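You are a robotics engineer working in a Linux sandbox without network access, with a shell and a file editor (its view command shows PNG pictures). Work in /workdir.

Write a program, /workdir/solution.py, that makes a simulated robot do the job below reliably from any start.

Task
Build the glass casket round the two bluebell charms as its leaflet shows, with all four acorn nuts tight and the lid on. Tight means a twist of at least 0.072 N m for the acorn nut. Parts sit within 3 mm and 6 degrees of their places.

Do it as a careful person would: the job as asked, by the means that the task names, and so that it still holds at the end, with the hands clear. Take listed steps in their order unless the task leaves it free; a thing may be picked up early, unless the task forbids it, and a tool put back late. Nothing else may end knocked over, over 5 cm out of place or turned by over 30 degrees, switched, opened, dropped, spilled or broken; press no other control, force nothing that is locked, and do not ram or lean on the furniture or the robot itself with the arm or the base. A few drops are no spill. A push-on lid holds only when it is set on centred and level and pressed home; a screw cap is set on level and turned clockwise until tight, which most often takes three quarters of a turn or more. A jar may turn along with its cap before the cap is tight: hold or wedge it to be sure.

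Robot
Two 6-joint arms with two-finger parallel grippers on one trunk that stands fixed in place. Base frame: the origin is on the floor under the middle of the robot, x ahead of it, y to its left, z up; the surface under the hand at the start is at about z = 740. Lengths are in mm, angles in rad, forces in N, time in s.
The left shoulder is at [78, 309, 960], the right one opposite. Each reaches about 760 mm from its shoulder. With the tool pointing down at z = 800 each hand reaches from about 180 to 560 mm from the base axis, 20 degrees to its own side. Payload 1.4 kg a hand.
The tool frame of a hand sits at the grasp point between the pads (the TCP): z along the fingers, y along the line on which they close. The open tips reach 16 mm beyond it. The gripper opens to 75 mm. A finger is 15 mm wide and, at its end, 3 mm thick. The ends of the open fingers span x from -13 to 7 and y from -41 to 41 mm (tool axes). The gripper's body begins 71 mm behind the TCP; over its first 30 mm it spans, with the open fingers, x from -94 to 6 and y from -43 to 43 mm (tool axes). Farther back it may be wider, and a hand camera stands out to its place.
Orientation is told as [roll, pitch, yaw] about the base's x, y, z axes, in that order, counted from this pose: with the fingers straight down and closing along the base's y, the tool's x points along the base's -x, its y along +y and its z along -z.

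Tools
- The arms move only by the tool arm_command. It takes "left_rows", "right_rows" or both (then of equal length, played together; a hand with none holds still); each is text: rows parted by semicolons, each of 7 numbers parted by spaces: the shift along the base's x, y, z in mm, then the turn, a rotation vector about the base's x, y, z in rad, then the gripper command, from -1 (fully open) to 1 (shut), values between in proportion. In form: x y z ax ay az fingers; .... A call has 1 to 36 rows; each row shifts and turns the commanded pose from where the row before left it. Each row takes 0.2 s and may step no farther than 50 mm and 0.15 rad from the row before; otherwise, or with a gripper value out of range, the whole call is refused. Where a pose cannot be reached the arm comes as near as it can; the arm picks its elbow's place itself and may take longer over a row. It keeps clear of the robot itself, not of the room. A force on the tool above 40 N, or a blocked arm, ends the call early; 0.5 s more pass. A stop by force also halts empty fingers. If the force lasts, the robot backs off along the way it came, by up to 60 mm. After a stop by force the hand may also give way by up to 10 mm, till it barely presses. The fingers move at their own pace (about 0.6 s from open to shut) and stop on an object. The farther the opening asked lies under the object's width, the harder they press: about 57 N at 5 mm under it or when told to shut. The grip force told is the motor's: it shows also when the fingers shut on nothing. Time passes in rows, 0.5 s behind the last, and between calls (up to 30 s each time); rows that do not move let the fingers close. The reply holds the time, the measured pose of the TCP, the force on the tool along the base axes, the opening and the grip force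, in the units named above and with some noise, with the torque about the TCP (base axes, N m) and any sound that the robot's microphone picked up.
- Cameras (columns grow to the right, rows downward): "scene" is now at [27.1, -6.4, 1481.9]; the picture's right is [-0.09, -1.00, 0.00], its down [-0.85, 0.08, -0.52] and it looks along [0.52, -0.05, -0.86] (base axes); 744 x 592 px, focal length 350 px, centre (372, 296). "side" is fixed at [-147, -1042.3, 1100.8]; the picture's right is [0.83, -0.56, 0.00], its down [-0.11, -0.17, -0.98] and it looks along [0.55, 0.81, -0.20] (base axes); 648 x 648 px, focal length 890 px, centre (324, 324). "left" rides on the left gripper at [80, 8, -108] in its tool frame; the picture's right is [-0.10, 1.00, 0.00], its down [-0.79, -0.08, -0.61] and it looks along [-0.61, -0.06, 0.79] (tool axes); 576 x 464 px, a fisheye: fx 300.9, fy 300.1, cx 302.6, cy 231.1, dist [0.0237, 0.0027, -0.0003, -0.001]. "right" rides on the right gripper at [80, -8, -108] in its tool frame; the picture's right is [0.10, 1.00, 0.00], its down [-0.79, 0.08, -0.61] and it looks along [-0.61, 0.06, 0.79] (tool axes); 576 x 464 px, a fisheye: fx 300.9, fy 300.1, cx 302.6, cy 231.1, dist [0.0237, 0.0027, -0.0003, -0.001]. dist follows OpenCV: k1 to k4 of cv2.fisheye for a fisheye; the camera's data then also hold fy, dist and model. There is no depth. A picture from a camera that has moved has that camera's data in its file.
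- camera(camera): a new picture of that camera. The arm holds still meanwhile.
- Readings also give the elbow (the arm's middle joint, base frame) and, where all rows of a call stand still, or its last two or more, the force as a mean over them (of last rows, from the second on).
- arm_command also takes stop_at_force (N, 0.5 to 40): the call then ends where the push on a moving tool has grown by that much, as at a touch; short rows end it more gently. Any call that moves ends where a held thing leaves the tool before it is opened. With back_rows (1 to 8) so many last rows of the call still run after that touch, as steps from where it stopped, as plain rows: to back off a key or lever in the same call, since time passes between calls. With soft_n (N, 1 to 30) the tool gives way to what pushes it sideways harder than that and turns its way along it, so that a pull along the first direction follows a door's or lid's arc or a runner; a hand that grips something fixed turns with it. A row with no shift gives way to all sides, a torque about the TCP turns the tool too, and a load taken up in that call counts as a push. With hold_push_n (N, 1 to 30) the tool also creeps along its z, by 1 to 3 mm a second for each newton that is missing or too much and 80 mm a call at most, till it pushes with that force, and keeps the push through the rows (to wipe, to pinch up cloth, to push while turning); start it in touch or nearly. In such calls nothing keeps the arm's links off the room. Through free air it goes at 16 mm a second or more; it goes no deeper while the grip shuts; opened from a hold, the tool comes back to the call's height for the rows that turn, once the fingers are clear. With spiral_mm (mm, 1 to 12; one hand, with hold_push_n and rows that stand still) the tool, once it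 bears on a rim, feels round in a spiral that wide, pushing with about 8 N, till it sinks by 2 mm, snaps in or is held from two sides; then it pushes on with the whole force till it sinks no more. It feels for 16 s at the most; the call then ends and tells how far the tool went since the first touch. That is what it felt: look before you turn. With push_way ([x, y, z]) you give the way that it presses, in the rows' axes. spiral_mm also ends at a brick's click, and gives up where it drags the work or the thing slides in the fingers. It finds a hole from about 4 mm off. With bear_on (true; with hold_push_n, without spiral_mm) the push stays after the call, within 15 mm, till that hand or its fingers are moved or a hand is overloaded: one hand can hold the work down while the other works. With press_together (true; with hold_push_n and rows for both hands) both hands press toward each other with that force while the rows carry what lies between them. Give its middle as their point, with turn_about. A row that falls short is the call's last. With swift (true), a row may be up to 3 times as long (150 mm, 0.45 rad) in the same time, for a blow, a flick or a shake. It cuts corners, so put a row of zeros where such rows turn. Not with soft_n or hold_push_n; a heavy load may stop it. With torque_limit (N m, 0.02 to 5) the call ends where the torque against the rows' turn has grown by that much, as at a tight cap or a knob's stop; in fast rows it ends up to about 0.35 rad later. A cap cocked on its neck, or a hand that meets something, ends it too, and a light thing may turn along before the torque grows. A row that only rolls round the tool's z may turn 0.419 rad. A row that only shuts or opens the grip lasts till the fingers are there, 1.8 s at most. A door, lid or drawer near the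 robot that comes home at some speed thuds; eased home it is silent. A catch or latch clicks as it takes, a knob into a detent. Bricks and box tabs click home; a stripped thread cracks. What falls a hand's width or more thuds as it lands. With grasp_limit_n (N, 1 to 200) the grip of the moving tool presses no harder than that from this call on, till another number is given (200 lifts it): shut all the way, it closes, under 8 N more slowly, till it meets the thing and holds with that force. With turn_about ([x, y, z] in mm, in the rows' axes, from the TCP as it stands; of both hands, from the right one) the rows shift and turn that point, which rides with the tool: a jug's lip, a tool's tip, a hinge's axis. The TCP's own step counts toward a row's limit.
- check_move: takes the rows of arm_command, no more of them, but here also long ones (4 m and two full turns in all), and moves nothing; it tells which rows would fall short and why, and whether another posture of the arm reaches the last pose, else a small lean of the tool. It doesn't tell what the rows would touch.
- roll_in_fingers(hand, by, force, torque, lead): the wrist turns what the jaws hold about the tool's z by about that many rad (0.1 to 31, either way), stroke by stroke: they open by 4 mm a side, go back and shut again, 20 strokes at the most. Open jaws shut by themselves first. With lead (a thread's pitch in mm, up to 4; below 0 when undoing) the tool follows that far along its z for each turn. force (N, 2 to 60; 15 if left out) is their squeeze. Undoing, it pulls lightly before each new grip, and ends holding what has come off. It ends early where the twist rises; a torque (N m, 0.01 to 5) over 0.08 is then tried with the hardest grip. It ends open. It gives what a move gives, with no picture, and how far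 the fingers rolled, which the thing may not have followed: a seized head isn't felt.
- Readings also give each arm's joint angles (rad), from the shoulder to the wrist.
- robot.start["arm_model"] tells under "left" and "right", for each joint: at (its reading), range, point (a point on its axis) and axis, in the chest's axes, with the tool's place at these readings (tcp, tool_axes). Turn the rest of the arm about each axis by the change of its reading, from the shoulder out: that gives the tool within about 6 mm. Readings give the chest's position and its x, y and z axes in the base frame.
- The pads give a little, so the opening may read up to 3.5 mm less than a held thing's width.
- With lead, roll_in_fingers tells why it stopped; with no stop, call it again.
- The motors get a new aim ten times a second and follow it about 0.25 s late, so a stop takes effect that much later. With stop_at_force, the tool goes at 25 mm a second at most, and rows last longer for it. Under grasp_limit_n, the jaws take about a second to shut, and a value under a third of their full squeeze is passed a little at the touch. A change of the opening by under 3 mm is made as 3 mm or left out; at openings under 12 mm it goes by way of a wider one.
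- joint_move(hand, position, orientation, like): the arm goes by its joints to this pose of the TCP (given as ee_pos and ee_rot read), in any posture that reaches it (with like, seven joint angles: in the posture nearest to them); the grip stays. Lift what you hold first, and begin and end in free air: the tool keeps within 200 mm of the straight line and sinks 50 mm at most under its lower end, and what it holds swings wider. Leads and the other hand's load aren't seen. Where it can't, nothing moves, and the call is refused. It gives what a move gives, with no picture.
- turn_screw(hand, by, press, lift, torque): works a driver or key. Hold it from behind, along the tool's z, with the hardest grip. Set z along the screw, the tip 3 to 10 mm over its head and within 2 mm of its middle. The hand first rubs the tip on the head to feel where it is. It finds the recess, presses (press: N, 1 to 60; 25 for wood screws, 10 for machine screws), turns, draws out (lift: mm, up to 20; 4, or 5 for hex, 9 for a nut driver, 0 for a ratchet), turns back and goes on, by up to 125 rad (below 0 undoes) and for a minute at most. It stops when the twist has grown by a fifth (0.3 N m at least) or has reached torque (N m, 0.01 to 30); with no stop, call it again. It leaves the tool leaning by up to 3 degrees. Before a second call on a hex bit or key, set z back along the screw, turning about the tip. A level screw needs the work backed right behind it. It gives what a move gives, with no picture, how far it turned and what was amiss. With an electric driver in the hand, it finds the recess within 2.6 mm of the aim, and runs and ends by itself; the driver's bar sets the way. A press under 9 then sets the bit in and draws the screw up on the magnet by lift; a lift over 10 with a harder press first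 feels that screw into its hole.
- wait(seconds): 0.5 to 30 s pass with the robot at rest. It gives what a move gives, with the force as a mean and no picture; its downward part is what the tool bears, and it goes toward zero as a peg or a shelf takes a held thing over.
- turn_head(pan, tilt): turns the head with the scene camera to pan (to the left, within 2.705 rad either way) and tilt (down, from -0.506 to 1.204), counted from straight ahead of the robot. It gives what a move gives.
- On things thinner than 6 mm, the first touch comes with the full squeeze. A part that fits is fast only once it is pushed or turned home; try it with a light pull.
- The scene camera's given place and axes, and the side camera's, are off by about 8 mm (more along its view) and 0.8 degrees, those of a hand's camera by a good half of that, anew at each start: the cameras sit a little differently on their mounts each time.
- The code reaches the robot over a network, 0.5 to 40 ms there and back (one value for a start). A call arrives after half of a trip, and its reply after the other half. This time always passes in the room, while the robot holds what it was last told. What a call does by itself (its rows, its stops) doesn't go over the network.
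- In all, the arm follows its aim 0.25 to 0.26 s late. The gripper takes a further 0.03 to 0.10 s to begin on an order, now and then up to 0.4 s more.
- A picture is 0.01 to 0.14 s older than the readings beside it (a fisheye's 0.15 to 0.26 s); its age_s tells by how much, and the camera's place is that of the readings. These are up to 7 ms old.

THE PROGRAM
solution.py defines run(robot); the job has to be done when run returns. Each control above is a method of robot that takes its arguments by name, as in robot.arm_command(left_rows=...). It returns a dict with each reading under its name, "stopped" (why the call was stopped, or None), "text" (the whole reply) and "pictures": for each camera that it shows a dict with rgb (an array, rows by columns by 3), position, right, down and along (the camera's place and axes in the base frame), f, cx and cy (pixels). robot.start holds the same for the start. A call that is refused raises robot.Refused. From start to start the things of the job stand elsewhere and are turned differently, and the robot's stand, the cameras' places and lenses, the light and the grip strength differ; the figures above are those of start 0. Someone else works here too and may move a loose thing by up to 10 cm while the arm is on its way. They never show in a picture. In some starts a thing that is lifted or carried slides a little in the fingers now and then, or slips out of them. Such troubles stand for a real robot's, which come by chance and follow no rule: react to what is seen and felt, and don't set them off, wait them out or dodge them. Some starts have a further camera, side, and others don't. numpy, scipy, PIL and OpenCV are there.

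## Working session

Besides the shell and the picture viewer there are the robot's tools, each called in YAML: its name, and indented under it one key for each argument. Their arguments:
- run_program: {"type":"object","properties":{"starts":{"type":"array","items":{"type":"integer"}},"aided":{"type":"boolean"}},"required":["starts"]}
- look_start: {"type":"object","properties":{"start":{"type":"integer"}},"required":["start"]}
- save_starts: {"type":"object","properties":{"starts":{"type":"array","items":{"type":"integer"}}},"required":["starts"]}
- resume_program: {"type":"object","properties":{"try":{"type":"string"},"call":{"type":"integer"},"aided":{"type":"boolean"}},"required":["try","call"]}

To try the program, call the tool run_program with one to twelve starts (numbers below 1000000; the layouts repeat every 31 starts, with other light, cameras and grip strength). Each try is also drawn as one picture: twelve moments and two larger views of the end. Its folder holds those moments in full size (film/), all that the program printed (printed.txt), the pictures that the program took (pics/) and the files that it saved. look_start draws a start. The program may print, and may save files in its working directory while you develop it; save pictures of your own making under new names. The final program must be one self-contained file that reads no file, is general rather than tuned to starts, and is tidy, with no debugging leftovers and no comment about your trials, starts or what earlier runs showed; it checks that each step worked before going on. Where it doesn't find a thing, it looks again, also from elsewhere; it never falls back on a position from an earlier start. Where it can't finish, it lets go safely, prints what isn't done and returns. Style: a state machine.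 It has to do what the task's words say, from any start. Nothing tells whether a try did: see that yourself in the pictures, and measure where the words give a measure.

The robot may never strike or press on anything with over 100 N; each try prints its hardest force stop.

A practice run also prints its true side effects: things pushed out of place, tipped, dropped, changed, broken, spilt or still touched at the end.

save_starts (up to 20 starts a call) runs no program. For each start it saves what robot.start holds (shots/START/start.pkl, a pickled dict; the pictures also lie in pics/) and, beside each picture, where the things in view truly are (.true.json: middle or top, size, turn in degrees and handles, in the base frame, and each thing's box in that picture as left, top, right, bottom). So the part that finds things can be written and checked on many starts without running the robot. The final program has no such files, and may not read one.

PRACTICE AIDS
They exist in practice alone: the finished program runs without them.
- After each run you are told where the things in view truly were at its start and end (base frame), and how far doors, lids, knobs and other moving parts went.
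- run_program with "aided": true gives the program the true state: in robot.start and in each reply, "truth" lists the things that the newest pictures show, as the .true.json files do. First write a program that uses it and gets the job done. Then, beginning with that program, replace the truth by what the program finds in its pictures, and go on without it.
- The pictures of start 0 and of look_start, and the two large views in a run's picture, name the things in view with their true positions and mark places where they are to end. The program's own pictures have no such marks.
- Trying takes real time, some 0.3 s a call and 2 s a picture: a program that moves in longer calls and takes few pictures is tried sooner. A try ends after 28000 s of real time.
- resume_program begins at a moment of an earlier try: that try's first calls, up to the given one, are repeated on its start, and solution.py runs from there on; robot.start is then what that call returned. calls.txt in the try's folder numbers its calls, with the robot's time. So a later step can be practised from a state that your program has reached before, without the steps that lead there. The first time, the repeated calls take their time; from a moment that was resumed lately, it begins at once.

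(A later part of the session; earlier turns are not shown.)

```bash
cd /workdir; cat src/a_geometry.py src/b_vision.py
```

```text
"""Builds the glass casket: cushion, charms, panes, rim, acorn nuts, lid.

Lengths are in mm, angles in rad. A pose is a 4 x 4 matrix in the base frame.
"""
import copy
import itertools

import cv2
import numpy as np

TABLE = 740.0
DEG = np.pi / 180
DOWN = np.diag([-1.0, 1.0, -1.0])
UP = np.array([0.0, 0.0, 1.0])
norm = np.linalg.norm


class Trouble(Exception):
    """A step did not work out; the state machine decides what to try next."""


# ---------------------------------------------------------------- poses

def rot(v):
    return cv2.Rodrigues(np.array(v, float))[0]


def log(R):
    return cv2.Rodrigues(np.array(R, float))[0].ravel()


def rx(a):
    c, s = np.cos(a), np.sin(a)
    return np.array([[1, 0, 0], [0, c, -s], [0, s, c]])


def ry(a):
    c, s = np.cos(a), np.sin(a)
    return np.array([[c, 0, s], [0, 1, 0], [-s, 0, c]])


def rz(a):
    c, s = np.cos(a), np.sin(a)
    return np.array([[c, -s, 0], [s, c, 0], [0, 0, 1]])


def pose(R=None, p=(0, 0, 0)):
    T = np.eye(4)
    T[:3, 3] = p
    if R is not None:
        T[:3, :3] = R
    return T


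def inv(T):
    return pose(T[:3, :3].T, -T[:3, :3].T @ T[:3, 3])


def apply(T, P):
    return np.asarray(P, float) @ T[:3, :3].T + T[:3, 3]


def shift(x=0.0, y=0.0, z=0.0):
    return pose(None, (x, y, z))


def flat(x, y, z, yaw):
    return pose(rz(yaw), (x, y, z))


def twist(v):
    return pose(rot(v[3:]), v[:3])


def between(A, B):
    """Shift and turn, along the base's axes, that bring pose A to pose B."""
    return np.r_[B[:3, 3] - A[:3, 3], log(B[:3, :3] @ A[:3, :3].T)]


def moved(T, step):
    return pose(rot(step[3:]) @ T[:3, :3], T[:3, 3] + step[:3])


def heading(T):
    return np.arctan2(T[1, 0] - T[0, 1], T[0, 0] + T[1, 1])


def slant(T):
    return np.arccos(np.clip(T[2, 2], -1, 1))


def wrap(a, period=2 * np.pi):
    return (a + period / 2) % period - period / 2


def unit(v):
    return np.asarray(v, float) / (norm(v) + 1e-12)


def levelled(T):
    return flat(*T[:3, 3], heading(T))


def hand_pose(p, yaw, tilt=0.0, lean=0.0):
    """Tool pose; tilt swings the fingers away from the camera, lean to the side."""
    return pose(rz(yaw) @ ry(-tilt) @ rx(lean) @ DOWN, p)


# ---------------------------------------------------------------- arm kinematics

JOINT_LOW = np.array([-2.583, -1.535, 0.035, -1.535, 0.035, -2.059])
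JOINT_HIGH = np.array([3.019, 2.059, 3.054, 1.535, 3.106, 2.059])
UPPER_ARM, FOREARM, WRIST = 264.0, np.array([245.0, 0, 60]), 74.0
WRIST_TO_TCP = np.array([-44.0, 0, -166.3])
LINK_MASS = np.array([0, 1.3, 1.0, 0.45, 0.35, 0.6])


def shoulder(side):
    return np.array([60.0, 300.0 * side, 960.0])


def chain(side, q):
    """The tool pose, and a point on and the direction of each joint's axis."""
    points, axes = np.zeros((6, 3)), np.zeros((6, 3))
    R, points[0], axes[0] = rz(-side * q[0]), shoulder(side), -side * UP
    points[1], axes[1:4] = points[0] + 20 * R[:, 0], R[:, 1]
    R = R @ ry(q[1])
    points[2] = points[1] + UPPER_ARM * R[:, 2]
    R = R @ ry(q[2] - np.pi / 2)
    points[3] = points[2] + R @ FOREARM
    R = R @ ry(q[3] - np.pi / 2)
    points[4:], axes[4] = points[3] - WRIST * R[:, 2], side * R[:, 0]
    R = R @ rx(side * (q[4] - np.pi / 2)) @ rz(side * q[5])
    axes[5] = side * R[:, 2]
    return pose(R @ DOWN, points[5] + R @ WRIST_TO_TCP), points, axes


def forward(side, q):
    return chain(side, q)[0]


def inverse(side, T):
    """Joint angles for a tool pose, and the reach that the arm has to spare there."""
    w = apply(T, WRIST_TO_TCP) - shoulder(side)
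    azimuth = np.arctan2(w[1], w[0])
    M = rz(-azimuth) @ T[:3, :3] @ DOWN
    pitch, roll = np.arctan2(M[0, 2], M[2, 2]), np.arcsin(np.clip(-M[1, 2], -1, 1))
    N = (ry(pitch) @ rx(roll)).T @ M
    x, z = np.hypot(w[0], w[1]) - 20 + WRIST * np.sin(pitch), w[2] + WRIST * np.cos(pitch)
    a, b, d = UPPER_ARM, norm(FOREARM), np.hypot(x, z)
    bend = np.arccos(np.clip((d * d - a * a - b * b) / (2 * a * b), -1, 1))
    lift = np.arctan2(x, z) - np.arctan2(b * np.sin(bend), a + b * np.cos(bend))
    elbow = bend + np.arctan2(FOREARM[2], FOREARM[0])
    return np.array([-side * azimuth, lift, elbow, pitch - lift - elbow + np.pi,
                     side * roll + np.pi / 2, side * np.arctan2(N[1, 0], N[0, 0])]), a + b - d


def gravity_torques(side, q):
    T, points, axes = chain(side, q)
    centres = (points + np.vstack([points[1:], apply(T, (-35, 0, -90))])) / 2
    centres[5] = apply(T, (-35, 0, -90))
    mass = np.cumsum(LINK_MASS[::-1])[::-1, None]
    moment = np.cumsum((centres * LINK_MASS[:, None])[::-1], 0)[::-1] - mass * points
    return 9.8e-3 * (moment[:, 0] * axes[:, 1] - moment[:, 1] * axes[:, 0])


# ---------------------------------------------------------------- pictures

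class View:
    """A picture with its lens and the camera's pose."""

    def __init__(self, picture):
        self.picture, self.rgb = picture, picture["rgb"]
        self.focal = np.array([picture["f"], picture.get("fy", picture["f"])])
        self.centre = np.array([picture["cx"], picture["cy"]])
        self.dist = picture.get("dist")
        axes = np.array([picture["right"], picture["down"], picture["along"]], float).T
        self.pose = pose(rot(log(axes)), picture["position"])
        self.size = np.array(self.rgb.shape[1::-1])
        self.image = cv2.GaussianBlur(self.rgb.astype(np.float32), (0, 0), 0.6)
        self.hidden, self.maps = np.zeros(self.rgb.shape[:2], np.uint8), None

    def _stretch(self, angle):
        t, k = np.minimum(angle * angle, 2.5), self.dist
        return 1 + t * (k[0] + t * (k[1] + t * (k[2] + t * k[3])))

    def project(self, P):
        """Pixels of points that are given in the camera's frame."""
        if self.dist is None:
            scale = 1 / np.maximum(P[..., 2], 1e-3)
        else:
            r = np.maximum(np.hypot(P[..., 0], P[..., 1]), 1e-9)
            angle = np.arctan2(r, P[..., 2])
            scale = angle * self._stretch(angle) / r
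        return self.centre + self.focal * P[..., :2] * scale[..., None]

    def pixel(self, P):
        return self.project(apply(inv(self.pose), P))

    def ray(self, uv):
        xy = (np.asarray(uv, float) - self.centre) / self.focal
        r = np.maximum(norm(xy, axis=-1, keepdims=True), 1e-9)
        angle = np.arctan(r) if self.dist is None else r
        if self.dist is not None:
            for _ in range(8):
                angle = r / self._stretch(angle)
        return np.concatenate([xy / r * np.sin(angle), np.cos(angle)], -1)

    def on_level(self, uv, z):
        d = self.ray(uv) @ self.pose[:3, :3].T
        return self.pose[:3, 3] + d * (z - self.pose[2, 3]) / d[..., 2:]

    def sample(self, uv, image=None):
        image = self.image if image is None else image
        grid = uv.reshape(-1, uv.shape[-2], 2).astype(np.float32)
        out = cv2.remap(image, grid, None, cv2.INTER_LINEAR, borderMode=cv2.BORDER_REPLICATE)
        return out.reshape(uv.shape[:-1] + image.shape[2:])

    def shows(self, uv):
        inside = ((uv > 3) & (uv < self.size - 4)).all(-1)
        at = np.clip(np.round(uv), 0, self.size - 1).astype(int)
        return inside & (self.hidden[at[..., 1], at[..., 0]] == 0)

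    def hide(self, P, margin=3):
        """Marks the outline of a convex body (corners in the camera's frame) as not to be used."""
        corners = P[cv2.convexHull(self.project(P).astype(np.float32), returnPoints=False).ravel()]
        steps = np.linspace(0, 1, 6)[:-1, None]
        edge = corners[:, None] * (1 - steps) + np.roll(corners, -1, 0)[:, None] * steps
        outline = np.round(self.project(edge.reshape(-1, 3))).astype(np.int32)
        cv2.fillPoly(self.hidden, [outline], 1)
        cv2.polylines(self.hidden, [outline], True, 1, 2 * margin + 1)

    def brass(self):
        """The same view, showing only how yellow each pixel is."""
        view = copy.copy(self)
        yellow = (self.image[..., 1] - self.image[..., 2]) / (self.image.sum(2) + 6)
        view.image, view.maps = np.repeat(200 * yellow[..., None], 3, 2), None
        return view

    def lit(self, place, radius=35.0):
        """The same view, brightened so that the surroundings of that place are of middling brightness."""
        a = np.arange(60) * 2.4
        uv = self.pixel(place + radius * np.sqrt(a / a[-1])[:, None] * np.c_[np.cos(a), np.sin(a), 0 * a])
        uv, view = uv[self.shows(uv)], copy.copy(self)
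        if len(uv):
            gain = np.clip(130 / (np.median(self.sample(uv[None]).mean(2)) + 1), 1, 4)
            view.image, view.maps = self.image * np.float32(gain), None
        return view

    def without(self, *bodies, margin=3):
        """The same view with the outlines of convex bodies (corners in the base frame) left out."""
        view = copy.copy(self)
        view.hidden, view.maps = self.hidden.copy(), None
        for body in bodies:
            view.hide(apply(inv(self.pose), body), margin)
        return view


# ---------------------------------------------------------------- edge models

def box_corners(low, high):
    return np.array(list(itertools.product(*zip(low, high))), float)


class Shape:
    """The edges of a thing as sample points, with boxes that may hide them."""

    def __init__(self):
        self.points, self.tangents = np.zeros((0, 3)), np.zeros((0, 3))
        self.rods, self.boxes = [], []

    def _add(self, points, tangents):
        self.points = np.vstack([self.points, points])
        self.tangents = np.vstack([self.tangents, tangents])

    def line(self, a, b, count, trim=1.0):
        a, b = np.array(a, float), np.array(b, float)
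        length, along = norm(b - a), unit(b - a)
        at = np.linspace(trim, length - trim, count) if count > 1 else np.array([length / 2])
        self._add(a + at[:, None] * along, np.tile(along, (count, 1)))

    def loop(self, corners, z, counts, trim=1.0):
        for i, a in enumerate(corners):
            self.line([*a, z], [*corners[(i + 1) % len(corners)], z], counts[i % len(counts)], trim)

    def rectangle(self, x, y, z, counts):
        self.loop([(-x, -y), (x, -y), (x, y), (-x, y)], z, counts, 3)

    def circle(self, centre, radius, count, half_arc=np.pi):
        a = (2 * np.arange(count) + 1 - count) * half_arc / count
        self._add(np.array(centre) + radius * np.c_[np.cos(a), np.sin(a), 0 * a],
                  np.c_[-np.sin(a), np.cos(a), 0 * a])

    def rod(self, a, b, radius, count):
        self.rods.append((np.array(a, float), np.array(b, float), radius, count))

    def box(self, a, b):
        self.boxes.append((np.minimum(a, b), np.maximum(a, b)))

    def join(self, other, T, edges=True):
        """Takes in another shape that sits square to this one, at pose T."""
        for corners in other.boxes:
            self.box(*apply(T, corners))
        if edges:
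            self._add(apply(T, other.points), other.tangents @ T[:3, :3].T)
            self.rods += [(*apply(T, (a, b)), radius, count) for a, b, radius, count in other.rods]
        return self

    def edges(self, eye):
        """Points and tangents of the edges that an eye at that place sees."""
        points, tangents = [self.points], [self.tangents]
        for a, b, radius, count in self.rods:
            along = unit(b - a)
            toward = eye - a - along * ((eye - a) @ along)
            sine = radius / norm(toward)
            aside = np.cross(along, unit(toward)) * np.sqrt(max(1 - sine * sine, 0))
            for s in (1, -1):
                points.append(np.linspace(a, b, count) + radius * (s * aside + unit(toward) * sine))
                tangents.append(np.tile(along, (count, 1)))
        points, tangents = np.vstack(points), np.vstack(tangents)
        if not self.boxes:
            return points, tangents
        low, high = np.array(self.boxes).transpose(1, 0, 2)
        d = (eye - points)[:, None] + 1e-7
        a, b = (low + 0.12 - points[:, None]) / d, (high - 0.12 - points[:, None]) / d
        enter, leave = np.minimum(a, b).max(2), np.maximum(a, b).min(2)
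        seen = ~((leave > np.maximum(enter, 0)) & (enter < 1)).any(1)
        return points[seen], tangents[seen]


class Turned(Shape):
    """A convex body of revolution about z: its outline counts as an edge, too."""

    def __init__(self, profile):
        super().__init__()
        a = np.arange(40) * np.pi / 20
        self.skin = np.vstack([np.c_[r * np.cos(a), r * np.sin(a), z + 0 * a] for z, r in profile])

    def edges(self, eye):
        ahead = unit(self.skin.mean(0) - eye)
        across = unit(np.cross(ahead, np.eye(3)[abs(ahead).argmin()]))
        rays = self.skin - eye
        seen = np.c_[rays @ across, rays @ np.cross(ahead, across)] / (rays @ ahead)[:, None] * 1000
        hull = cv2.convexHull(seen.astype(np.float32), returnPoints=False).ravel()
        hull = np.r_[hull, hull[0]]
        run = np.r_[0, np.cumsum(norm(np.diff(seen[hull], axis=0), axis=1))]
        at = (np.arange(48) + np.array([[0], [-0.4], [0.4]])) * run[-1] / 48 % run[-1]
        outline, before, after = np.stack([np.interp(at, run, c) for c in self.skin[hull].T], -1)
        tangents = after - before - np.outer((after - before) @ ahead, ahead)
        points, inner = super().edges(eye)
        return np.vstack([outline, points]), np.vstack([tangents / norm(tangents, axis=1)[:, None], inner])


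def edge_pixels(view, shape, T):
    """Usable edge points of a shape at pose T, with their pixels, tangents and normals."""
    points, tangents = shape.edges(apply(inv(T), view.pose[:3, 3]))
    seen = inv(view.pose) @ T
    uv = view.project(apply(seen, points))
    along = view.project(apply(seen, points + 0.2 * tangents)) - uv
    length = norm(along, axis=1)
    keep = view.shows(uv) & (length * norm(seen[:3, 3]) > 12)
    along = along[keep] / length[keep, None]
    return points[keep], uv[keep], along, np.c_[-along[:, 1], along[:, 0]]


def nearest_edges(view, uv, along, normal, span, sigma):
    """Offset along the normal, and weight, of the likeliest colour step near each pixel."""
    offsets = np.arange(-span - 1.5, span + 1.51, 0.5)
    grid = uv[:, None] + offsets[None, :, None] * normal[:, None]
    profile = sum(view.sample(grid + s * along[:, None]) for s in (-1, 0, 1)) / 3
    step = norm(profile[:, 2:] - profile[:, :-2], axis=2)
    mid, offsets = step[:, 1:-1], offsets[2:-2]
    peak = (mid >= step[:, :-2]) & (mid > step[:, 2:])
    merit = peak * mid / (mid + 15) * np.exp(-0.5 * (offsets / sigma) ** 2)
    i, j = np.arange(len(uv)), merit.argmax(1)
    a, b, c = step[i, j], step[i, j + 1], step[i, j + 2]
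    found = (merit[i, j] > 0) & (b > 4)
    return found * (offsets[j] + 0.25 * (a - c) / np.minimum(a - 2 * b + c, -1e-6)), found * b / (b + 15)


class Fit:
    """A shape's pose, how well it fits, on how many points, and how sure it is."""

    def __init__(self, T, score=0.0, count=0, information=None):
        self.pose, self.score, self.count, self.information = T, score, count, information


def best(fits):
    return max(fits, key=lambda fit: fit.score, default=Fit(None))


FREE = (20, 20, 20, 0.15, 0.15, 0.15)


def refine(views, shape, T, spread=FREE, span=8, prior=None, axes=np.eye(3)):
    """Moves a shape from T until its edges lie on those of the pictures, held to `prior` within `spread`."""
    prior, axes = T if prior is None else prior, np.kron(np.eye(2), axes)
    stiffness = axes @ np.diag(1 / np.square(spread)) @ axes.T
    steps = np.diag([0.01] * 3 + [1e-4] * 3)
    for reach, sigma in ((8, 6), (6, 4), (4, 3), (3, 2), (2, 1.5), (2, 1), (2, 1)):
        if reach > span:
            continue
        matches = []
        for view in views:
            points, uv, along, normal = edge_pixels(view, shape, T)
            if len(points) >= 12:
                offset, strength = nearest_edges(view, uv, along, normal, reach, sigma)
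                matches.append((view, points, uv + offset[:, None] * normal, normal, strength, offset))
        if not matches:
            return Fit(T)
        strength, offset = (np.concatenate([match[i] for match in matches]) for i in (4, 5))
        for _ in range(2):
            trials = [T] + [moved(T, step) for step in steps]
            miss = np.hstack([((view.pixel(np.array([apply(A, points) for A in trials])) - target) * normal).sum(2)
                              for view, points, target, normal, _, _ in matches])
            J = (miss[1:] - miss[0]).T / steps.diagonal()
            weight = strength / (1 + (miss[0] / (0.4 * sigma)) ** 2) / (0.5 * sigma) ** 2
            information = J.T @ (J * weight[:, None])
            pull = J.T @ (weight * miss[0]) + stiffness @ between(prior, T)
            T = moved(T, -np.linalg.solve(information + stiffness, pull))
    return Fit(T, (strength * np.exp(-0.5 * (offset / 0.6) ** 2)).mean(), len(offset), information)


def edge_maps(view):
    """Edge strength of the picture for eight directions of the normal."""
    if view.maps is None:
        gx, gy = (cv2.Sobel(view.image, cv2.CV_32F, *d, scale=1 / 8) for d in ((1, 0), (0, 1)))
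        xx, xy, yy = (gx * gx).sum(2), (gx * gy).sum(2), (gy * gy).sum(2)
        across = [np.sqrt(abs(xx * np.cos(a) ** 2 + xy * np.sin(2 * a) + yy * np.sin(a) ** 2))
                  for a in np.arange(8) * np.pi / 8]
        clean = [np.maximum(across[i] - across[i - 4], 0) * (view.hidden == 0) for i in range(8)]
        view.maps = [cv2.GaussianBlur((c / (c + 8)).astype(np.float32), (0, 0), 1.2) for c in clean]
    return view.maps


def slide(view, shape, guesses, span, level=False):
    """Slides each guessed pose over the picture, or on its level, to where it fits best; best ones first."""
    maps, found = [np.pad(m, span) for m in edge_maps(view)], []
    for T in guesses:
        points, uv, _, normal = edge_pixels(view, shape, T)
        if len(uv) < 12:
            continue
        bins = np.round(np.arctan2(normal[:, 1], normal[:, 0]) * 8 / np.pi).astype(int) % 8
        total = sum(maps[b][y:y + 2 * span + 1, x:x + 2 * span + 1]
                    for (x, y), b in zip(np.round(uv).astype(int), bins))
        move = np.array(np.unravel_index(total.argmax(), total.shape))[::-1] - span
        middle = uv.mean(0)
        if level:
            height = apply(T, points)[:, 2].mean()
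            change = shift(*(view.on_level(middle + move, height) - view.on_level(middle, height)))
        else:
            change = view.pose @ pose(rot(np.cross(view.ray(middle), view.ray(middle + move)))) @ inv(view.pose)
        found.append((total.max() / (len(uv) + 20), change @ T))
    return [T for _, T in sorted(found, key=lambda f: -f[0])]


def search(view, shape, T, span, turns=(-0.08, -0.04, 0, 0.04, 0.08), scales=(0.95, 1, 1.05), **options):
    """Fits a shape that lies within `span` pixels of pose T."""
    sight = T[:3, 3] - view.pose[:3, 3]
    guesses = [moved(T, np.r_[sight * (scale - 1), 0, 0, turn]) for turn in turns for scale in scales]
    return best(refine([view], shape, guess, **options) for guess in slide(view, shape, guesses, span)[:3])
```

```bash
cd /workdir; cat src/c_shapes.py src/d_arm.py
```

```text
# ---------------------------------------------------------------- the parts (origin: middle of the underside)

CORNERS = np.array([(1, 1), (-1, 1), (-1, -1), (1, -1)])
STUDS = CORNERS * (57.0, 37.0)
FLOOR, POST_TOP, STUD_TOP = 11.6, 58.0, 67.0
BOARD, RIM_THICK, RIM_REST = 8.0, 4.0, 17.0
PANE_HEIGHT, PANE_PITCH = 45.5, 48.0
RECESS, RECESS_FLOOR, BAIL = 26.2, 10.0, np.array([30.3, 0, 4.5])
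NUT_PROFILE = ((0, 5.6), (0.6, 6.2), (7.8, 6.2), (10.2, 5.3), (12.5, 4.5), (14.8, 3.05), (17.1, 0.3))


def base_shape():
    shape = Shape()
    shape.box((-64.75, -44.8, 7.8), (64.75, 44.8, FLOOR))
    for z in (7.8, FLOOR):
        shape.rectangle(64.75, 44.8, z, (20, 14))
    o, s, d = 6, 1.9, 2.6
    section = np.array([(o, o), (-o, o), (-o, s), (-d, s), (-d, -s), (-o, -s),
                        (-o, -o), (-s, -o), (-s, -d), (s, -d), (s, -o), (o, -o)])
    for sign, stud in zip(CORNERS, STUDS):
        outline = stud + section * sign
        shape.loop(outline, POST_TOP, (5, 2, 1, 1, 1, 2, 2, 1, 1, 1, 2, 5), 1.2)
        for i in (0, 1, 2, 5, 6, 7, 10, 11):
            shape.line([*outline[i], FLOOR], [*outline[i], POST_TOP], 9, 3)
        for a, b in (((-d, -d), (o, o)), ((-o, s), (o, o)), ((s, -o), (o, o)), ((-o, -o), (-s, -s))):
            shape.box([*(stud + sign * a), FLOOR], [*(stud + sign * b), POST_TOP])
        shape.rod([*stud, POST_TOP + 2], [*stud, STUD_TOP - 2], 2, 4)
        shape.box([*(stud - 1.3), POST_TOP], [*(stud + 1.3), STUD_TOP])
    for sign in (1, -1):
        shape.rod((-35, sign * 30.8, 12.7), (35, sign * 30.8, 12.7), 0.85, 14)
        shape.rod((sign * 50.7, -17, 12.7), (sign * 50.7, 17, 12.7), 0.85, 8)
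    return shape


def rim_shape():
    shape = Shape()
    for z in (0.5, RIM_THICK):
        shape.rectangle(63.85, 43.9, z, (20, 14))
        shape.rectangle(51.1, 31.05, z, (16, 10))
    for sign in (1, -1):
        shape.box((-63.85, sign * 31.05, 0.5), (63.85, sign * 43.9, RIM_THICK))
        shape.box((sign * 51.1, -43.9, 0.5), (sign * 63.85, 43.9, RIM_THICK))
    for stud in STUDS:
        shape.circle([*stud, RIM_THICK], 2.4, 8)
    return shape


def lid_shape():
    shape, x, y, c = Shape(), 56, 36, 11
    outline = [(c - x, -y), (x - c, -y), (x, c - y), (x, y - c), (x - c, y), (c - x, y), (-x, y - c), (-x, c - y)]
    shape.loop(outline, 10, (18, 3, 10, 3), 1.5)
    shape.rectangle(46, 26, 10, (16, 10))
    shape.box((-4.5, -4.5, 14), (4.5, 4.5, 26))
    shape.rod((0, 0, 20), (0, 0, 24.5), 7, 5)
    return shape


def cushion_shape():
    shape = Shape()
    shape.rectangle(49, 29, 12, (18, 10))
    shape.rectangle(48.4, 28.4, 0.3, (18, 10))
    shape.box((-49, -29, 7), (49, 29, 12))
    shape.box((-48.4, -28.4, 0.3), (48.4, 28.4, 8))
    for sign in (1, -1):
        shape.circle((sign * RECESS, 0, 12), 18.4, 24)
    return shape


def disc_shape():
    shape = Turned(((0, 16.4), (0.6, 17), (7.35, 17), (7.75, 16.6)))
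    shape.circle((0, 0, 7.75), 14.7, 24)
    return shape


def add_bail(shape):
    """A charm's bail points along x."""
    shape.circle((BAIL[0], 0, BAIL[2]), 4.9, 12, 2.3)
    shape.rod((19, 0, BAIL[2]), (25, 0, BAIL[2]), 2, 4)
    shape.box((-12, -12, 0), (16.5, 12, 8))
    return shape


def add_pane(shape, half, y=0.0, z=0.0, covered=0.0):
    top, frame = z + PANE_HEIGHT, 3.3
    for s in (1, -1):
        face = y + 1.5 * s
        shape.line((-half, face, top), (half, face, top), 12, 3)
        shape.line((-half, face, top - frame), (half, face, top - frame), 12, 4)
        for end in (half, -half, half - frame, frame - half):
            shape.line((end, face, z + covered), (end, face, top), 7, 4)
        shape.box((s * half, y - 1.5, z), (s * (half - frame), y + 1.5, top))
    shape.box((-half, y - 1.5, top - frame), (half, y + 1.5, top))


def rack_shape(halves=(34, 54, 34, 54)):
    shape = Shape()
    shape.rectangle(64.7, 94.6, BOARD, (16, 22))
    for k, half in enumerate(halves):
        y = (k - 1.5) * PANE_PITCH
        if half:
            add_pane(shape, half, y, BOARD, 2)
        for s in (1, -1):
            for side, z in ((2.27, 19.6), (7.9, 19.6), (7.9, BOARD)):
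                shape.line((-28.5, y + s * side, z), (28.5, y + s * side, z), 8, 2)
            shape.box((-28.5, y + s * 2.27, BOARD), (28.5, y + s * 7.9, 19.6))
    return shape


# ---------------------------------------------------------------- the gripper (tool frame)

FINGER_INNER = np.array([(5.78, 0.19, 15.71), (-4.23, 0.2, 15.88), (-16.82, 0.22, 2.19), (-49.52, 2.44, -33.7)])
FINGER_OUTER = np.array([(6.71, 2.53, 16.95), (6.77, 7.67, -11.6), (6.85, 15.44, -30.44),
                         (6.67, 23.58, -49.58), (3.13, 26.12, -64.26)])
CAMERA_AXES = np.array([[-0.0975, -0.7874, -0.6087], [0.9952, -0.0771, -0.0596], [0, -0.6116, 0.7912]])


def nominal_mount(side):
    mirror = np.diag([1, side, 1]) @ CAMERA_AXES @ np.diag([side, 1, 1])
    return pose(rot(log(mirror)), (80, 8 * side, -108))


def open_gripper_shape(side):
    shape = Shape()
    for s in (1, -1):
        inner, outer = ((edge + (0, 37.5, 0)) * (1, s * side, 1) for edge in (FINGER_INNER, FINGER_OUTER))
        for i, count in enumerate((4, 10) if s > 0 else (4, 10, 8)):
            shape.line(inner[i], inner[i + 1], count, 2)
        for i, count in enumerate((12, 8, 8, 4) if s > 0 else (12, 8, 8)):
            shape.line(outer[i], outer[i + 1], count, 2)
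    shape.line((7.35, 10 * side, -63.8), (7.35, 26 * side, -63.8), 8, 0)
    shape.line((-0.22, -16 * side, -70.31), (-0.22, 0, -70.31), 8, 0)
    return shape


def gripper_solids(gap):
    """Convex pieces that cover the gripper as its own camera sees it."""
    tip = np.vstack([FINGER_INNER[:3], FINGER_OUTER[:2], (6.8, 0.5, -11.6), (-28, 1, -11.6)])
    root = np.vstack([FINGER_OUTER[1:], tip[-2:], FINGER_INNER[3], (6.8, 3, -72), (-94, 3, -66), (6.8, 26, -72)])
    fingers = [(piece + (0, gap / 2, 0)) * (1, s, 1) for s in (1, -1) for piece in (tip, root)]
    return fingers + [box_corners((-60, -43, -110), (8, 43, -63))]


def gripper_points():
    """Points on one finger (shut, at y > 0) and on the rest of the hand, for keeping clear of things."""
    finger = []
    for z in (16, 13, 10, 6, 2, -3, -8, -14, -20, -27, -34, -42, -50, -58, -66):
        rear = np.interp(-z, (-16, -2, 34, 50, 62), (-4.5, -17, -50, -72, -94))
        thick = np.interp(-z, (-16, 12, 30, 50, 64), (2.8, 7.7, 15.4, 23.6, 26))
        xs = np.linspace(rear, 6.8, int((6.8 - rear) / 6) + 2)
        finger += [(x, y, z) for x in xs for y in (0.2, thick)]
        finger += [(x, y, z) for x in (rear, 6.8) for y in np.arange(5, thick - 2, 6)]
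    body = list(itertools.product(np.linspace(-94, 7, 9), np.linspace(-43, 43, 8), (-71,)))
    body += itertools.product((-94, -44, 7), (-43, 0, 43), (-86, -101))
    body += [(-44 + 33 * np.cos(a), 33 * np.sin(a), z) for a in np.arange(8) * np.pi / 4 for z in (-130, -170, -210)]
    camera = box_corners((-14, -14, -24), (14, 14, 2)) @ CAMERA_AXES.T + (80, 0, -108)
    camera = np.vstack([camera + (0, y, 0) for y in (-8, 8)])
    return np.array(finger), np.vstack([body, camera])


FINGER_POINTS, BODY_POINTS = gripper_points()
BULK_POINTS = np.vstack([BODY_POINTS, FINGER_POINTS[FINGER_POINTS[:, 2] < -30]])


def hand_points(gap):
    finger = FINGER_POINTS + (0, gap / 2, 0)
    return np.vstack([finger, finger * (1, -1, 1), BODY_POINTS])


# ---------------------------------------------------------------- one arm

# Joint zeros, give under gravity, play (shoulder turn, two wrist joints), and the tool's seat.
ERROR_SPREAD = np.r_[np.r_[[2.5] * 6, 0.15, 0.15, 0.6, 0.6, 0.1, 0.1, 0.1] * DEG, [0.8] * 3, [0.25 * DEG] * 3]
ERROR_GUESS = np.r_[np.r_[[0] * 6, 0.08, 0.08, 0.1, 0.1, -0.15, 0, 0] * DEG, [0] * 6]
PLAY = 0.15 * DEG


def error_basis(side, q, slack):
    """Matrix that turns the error parameters into link angles minus motor angles."""
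    torque = gravity_torques(side, q)
    basis = np.c_[np.eye(6), np.diag(torque - (0, 10, 4.8, 0, 0, 0))[:, 1:5], np.zeros((6, 3))]
    basis[0, 10] = slack
    basis[3, 11], basis[4, 12] = np.tanh(torque[3:5] / 0.04)
    return basis


class Arm:
    """Moves a hand to true poses. `aim` is the commanded pose in the motors' own reckoning."""

    def __init__(self, rig, name):
        self.rig, self.name, self.side = rig, name, 1 if name == "left" else -1
        self.errors = ERROR_GUESS.copy()
        self.mount = nominal_mount(self.side)
        self.q, self.slack, self.grip = None, 0.0, -1.0
        self.note(rig.robot.start)
        self.aim, self.aim_known = self.reading, False

    def note(self, reply):
        roll, pitch, yaw = reply[self.name + "_ee_rot"]
        self.reading = pose(rz(yaw) @ ry(pitch) @ rx(roll) @ DOWN, reply[self.name + "_ee_pos"])
        q = inverse(self.side, self.reading)[0]
        if self.q is not None:
            self.slack = np.clip(self.slack + (q[0] - self.q[0]) / PLAY, -1, 1)
        self.q, self.gap = q, reply[self.name + "_finger_gap"]
        self.force = np.array(reply[self.name + "_force"])

    def links(self, q, slack=0.0):
        return q + error_basis(self.side, q, slack) @ self.errors[:-6]

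    def true(self, q, slack=0.0):
        return forward(self.side, self.links(q, slack)) @ twist(self.errors[-6:])

    @property
    def pose(self):
        return self.true(self.q, self.slack)

    def motors(self, T):
        links = inverse(self.side, T @ inv(twist(self.errors[-6:])))[0]
        q = links - self.errors[:6]
        return q + links - self.links(q)

    def spare(self, T):
        """Reach to spare at a pose, in mm; it is negative, too, near the end of a joint's range."""
        links, reach = inverse(self.side, T)
        q = links - self.errors[:6]
        room = min((q - JOINT_LOW).min(), (JOINT_HIGH - q).min()) - 0.06
        extension = norm(FOREARM) * np.cos(q[2] - np.arctan2(FOREARM[2], FOREARM[0]))
        motor_reach = UPPER_ARM + norm(FOREARM) - np.sqrt(UPPER_ARM ** 2 + FOREARM @ FOREARM + 2 * UPPER_ARM * extension)
        return min(reach, motor_reach, 1000 * room)

    def azimuth(self, p):
        d = np.asarray(p)[:2] - shoulder(self.side)[:2]
        return np.arctan2(d[1], d[0])

    def distance(self, p):
        return norm(np.asarray(p)[:2] - shoulder(self.side)[:2])

    def rows(self, aims, hold):
        rows = []
        for aim in aims:
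            rows.append(" ".join("%.5f" % v for v in (*between(self.aim, aim), self.grip)))
            self.aim = aim
        return rows + ["0 0 0 0 0 0 %.5f" % self.grip] * hold

    def send(self, aims, hold=2, **options):
        """Plays a row for each aim. Returns why the robot stopped early, or None."""
        rows = self.rows(aims, hold)
        for i in range(0, len(rows), 36):
            reply = self.rig.call("arm_command", **{self.name + "_rows": ";".join(rows[i:i + 36])}, **options)
            if reply["stopped"]:
                break
        if reply["stopped"] or set(options) & {"hold_push_n", "soft_n"}:
            self.lose_aim()
            self.aim = shift(z=-options.get("hold_push_n", -4) - 4) @ self.aim
        return reply["stopped"]

    def lose_aim(self):
        self.aim, self.aim_known = self.reading, False

    def regain_aim(self):
        """In free air, sets the commanded pose to a known one."""
        if self.aim_known:
            return
        R = self.reading[:3, :3] @ DOWN
        angles = [np.arctan2(R[2, 1], R[2, 2]), -np.arcsin(R[2, 0]), np.arctan2(R[1, 0], R[0, 0])]
        aim = self.reading
        try:
            self.rig.call("joint_move", hand=self.name, position=aim[:3, 3].tolist(),
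                          orientation=[float(a) for a in angles], like=np.insert(self.q, 2, 0).tolist())
            self.aim, self.aim_known = aim, True
        except self.rig.robot.Refused:
            self.lose_aim()

    def swing(self, goals, pace=36.0, hold=2):
        """Goes through the poses by the joints."""
        aims, q0 = [], inverse(self.side, self.aim)[0]
        for goal in goals:
            q1 = self.motors(goal)
            way = [forward(self.side, q0 + (q1 - q0) * u) for u in np.linspace(0, 1, 7)]
            steps = np.array([between(a, b) for a, b in zip(way, way[1:])]) * 6
            length = max(norm(steps[:, :3], axis=1).max(), norm(steps[:, 3:], axis=1).max() * 290)
            aims += [forward(self.side, q0 + (q1 - q0) * u) for u in eased(length, pace)]
            q0 = q1
        stopped = self.send(aims, hold)
        lag = between(self.aim, self.reading)
        if norm(lag[:3]) > 11 or norm(lag[3:]) > 2.5 * DEG:
            self.lose_aim()
        return stopped

    def glide(self, goal, pace=12.0, hold=2, start=None, **options):
        """Moves the aim along a straight line by as much as lies between `start` (the hand) and the goal."""
        start = self.pose if start is None else start
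        step = between(start, goal)
        first, aims = forward(self.side, self.motors(start)), []
        for u in eased(max(norm(step[:3]), norm(step[3:]) * 200), pace):
            there = forward(self.side, self.motors(moved(start, step * u)))
            aims.append(pose(there[:3, :3] @ first[:3, :3].T @ self.aim[:3, :3],
                             self.aim[:3, 3] + there[:3, 3] - first[:3, 3]))
        return self.send(aims, hold, **options)

    def nudge(self, move, **options):
        return self.glide(shift(*move) @ self.pose, **options)

    def rise(self, height, pace=10.0):
        """Lifts the hand straight up, as far as the arm reaches."""
        goal = self.within_reach(shift(z=height) @ self.pose)
        for _ in range(3):
            if goal[2, 3] - self.pose[2, 3] < 3:
                break
            self.glide(shift(z=max(self.reading[2, 3] - self.aim[2, 3], -5) + 5) @ goal, pace, hold=1)

    def settle(self, goal, within=(1.0, 1.0, 2.0), turn=0.6 * DEG, tries=6, axes=np.eye(3)):
        """Corrects the hand's place until it is within the bounds along the given axes."""
        for _ in range(tries):
            now = self.pose
            miss = (goal[:3, 3] - now[:3, 3]) @ axes
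            if (abs(miss) < within).all() and norm(log(goal[:3, :3] @ now[:3, :3].T)) < turn:
                return True
            miss *= abs(miss) > 0.5 * np.array(within)
            if self.glide(pose(goal[:3, :3], now[:3, 3] + axes @ miss), hold=1):
                break
        return False

    def open_to(self, gap):
        self.grip = float(np.clip(1 - gap / 37.5, -1, 1))
        self.send([], hold=2)

    def shut(self, force):
        if self.aim_known and self.reading[2, 3] > self.aim[2, 3] + 1:
            self.send([shift(z=self.reading[2, 3] - self.aim[2, 3]) @ self.aim], hold=0)
        self.grip = 1.0
        self.send([], hold=2, grasp_limit_n=force)
        return self.gap

    def look(self):
        view = View(self.rig.robot.camera(camera=self.name)["pictures"][self.name])
        view.arm, view.q, view.slack, view.gap = self, self.q, self.slack, self.gap
        view.pose = self.pose @ self.mount
        if self.held is not None:
            self.held.put(self.pose @ self.hold)
        for solid in gripper_solids(self.gap):
            view.hide(apply(inv(self.mount), solid))
        return view

    def find_mount(self, views):
        """Finds the camera's true seat from the open fingers in its pictures."""
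        shape, nominal = open_gripper_shape(self.side), nominal_mount(self.side)
        spread, bare = (6, 6, 6, 0.01, 0.01, 0.01), [View(view.picture) for view in views]
        for view in bare:
            view.pose = nominal
        guesses = [shift(*nominal[:3, 2] * z) for z in range(-15, 16, 3)]
        seat = best(refine([view], shape, guess, spread, prior=np.eye(4))
                    for view in bare[:3] for guess in slide(view, shape, guesses, 20)[:3])
        seat = refine(bare, shape, seat.pose, spread, 3, np.eye(4))
        self.mount = inv(seat.pose) @ nominal
        return seat.score


def eased(length, pace):
    """Fractions of a way, in steps no longer than `pace`, with a gentle start and end."""
    count = int(np.ceil(length / pace + 1e-9))
    if count < 3:
        return np.arange(1, count + 1) / count
    steps = np.r_[0.4, np.ones(count), 0.6, 0.25]
    return np.cumsum(steps) / steps.sum()


# ---------------------------------------------------------------- both arms and their calibration

class Rig:
    """The robot. Sightings of parts that rest on the table tell how far its arms are from their readings."""

    def __init__(self, robot):
        self.robot, self.scene = robot, Scene()
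        self.arms = [Hand(self, "left"), Hand(self, "right")]
        self.left, self.right = self.arms
        self.anchors, self.levels, self.sightings = [], [], []
        self.covariance = np.diag(np.tile(ERROR_SPREAD, 2) ** 2)

    def call(self, control, **arguments):
        self.reply = getattr(self.robot, control)(**arguments)
        for arm in self.arms:
            arm.note(self.reply)
        return self.reply

    def other(self, arm):
        return self.arms[arm is self.left]

    def _misfit(self, arm, q, slack, seen, anchor):
        """Where a part was seen relative to its anchor, and how that changes with the parameters."""
        n = len(ERROR_SPREAD)
        basis = error_basis(arm.side, q, slack)
        end, points, axes = chain(arm.side, q + basis @ arm.errors[:-6])
        tool = end @ twist(arm.errors[-6:])
        T, W = tool @ arm.mount @ seen, flat(*self.anchors[anchor])
        p, R = T[:3, 3], tool[:3, :3]
        J, i, k = np.zeros((6, 2 * n + 4 * len(self.anchors))), n * self.arms.index(arm), 2 * n + 4 * anchor
        J[:, i:i + n - 6] = np.c_[np.cross(axes, p - points), axes].T @ basis
        J[:3, i + n - 6:i + n - 3] = J[3:, i + n - 3:i + n] = R
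        J[:3, i + n - 3:i + n] = np.cross(R.T, p - tool[:3, 3]).T
        J[0, k] = J[1, k + 1] = J[2, k + 2] = J[5, k + 3] = -1
        return between(W, T), J

    def learn(self, view, fit, level, anchor=None):
        """Takes in a sighting of a part lying at that level. Returns its anchor: a new one if it has moved."""
        noise = np.linalg.inv(fit.information + np.diag([0.1] * 3 + [1e3] * 3))
        noise = 3 * noise + np.diag([0.45] * 3 + [0.07 * DEG] * 3) ** 2
        sighting = (view.arm, view.q, view.slack, inv(view.pose) @ fit.pose)
        if anchor is not None:
            miss, J = self._misfit(*sighting, anchor)
            if miss @ np.linalg.solve(J @ self.covariance @ J.T + noise, miss) > 90:
                anchor = None
        if anchor is None:
            anchor = len(self.anchors)
            self.anchors.append(np.array([*fit.pose[:2, 3], level, heading(fit.pose)]))
            self.levels.append(level)
        self.sightings.append((*sighting, anchor, np.linalg.inv(noise)))
        self._solve()
        view.pose = view.arm.true(view.q, view.slack) @ view.arm.mount
        fit.pose = view.pose @ sighting[3]
        return anchor

    def _solve(self):
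        n = len(ERROR_SPREAD)
        prior = np.r_[np.tile(ERROR_SPREAD, 2), np.tile([300, 300, 0.5, 3], len(self.anchors))] ** -2.0
        for _ in range(12):
            H, g = np.diag(prior), np.zeros(len(prior))
            g[:2 * n] = prior[:2 * n] * np.concatenate([arm.errors - ERROR_GUESS for arm in self.arms])
            g[2 * n + 2::4] = prior[2 * n + 2::4] * (np.array(self.anchors)[:, 2] - self.levels)
            for *sighting, weight in self.sightings:
                miss, J = self._misfit(*sighting)
                used = np.flatnonzero(J.any(0))
                JW = J[:, used].T @ weight / np.sqrt(1 + miss @ weight @ miss / 12)
                H[np.ix_(used, used)] += JW @ J[:, used]
                g[used] += JW @ miss
            self.covariance = np.linalg.inv(H)
            step = -self.covariance @ g
            for arm, change in zip(self.arms, step[:2 * n].reshape(2, n)):
                arm.errors += change
            for anchor, change in zip(self.anchors, step[2 * n:].reshape(-1, 4)):
                anchor += change
            if -step @ g < 0.3:
                break
```

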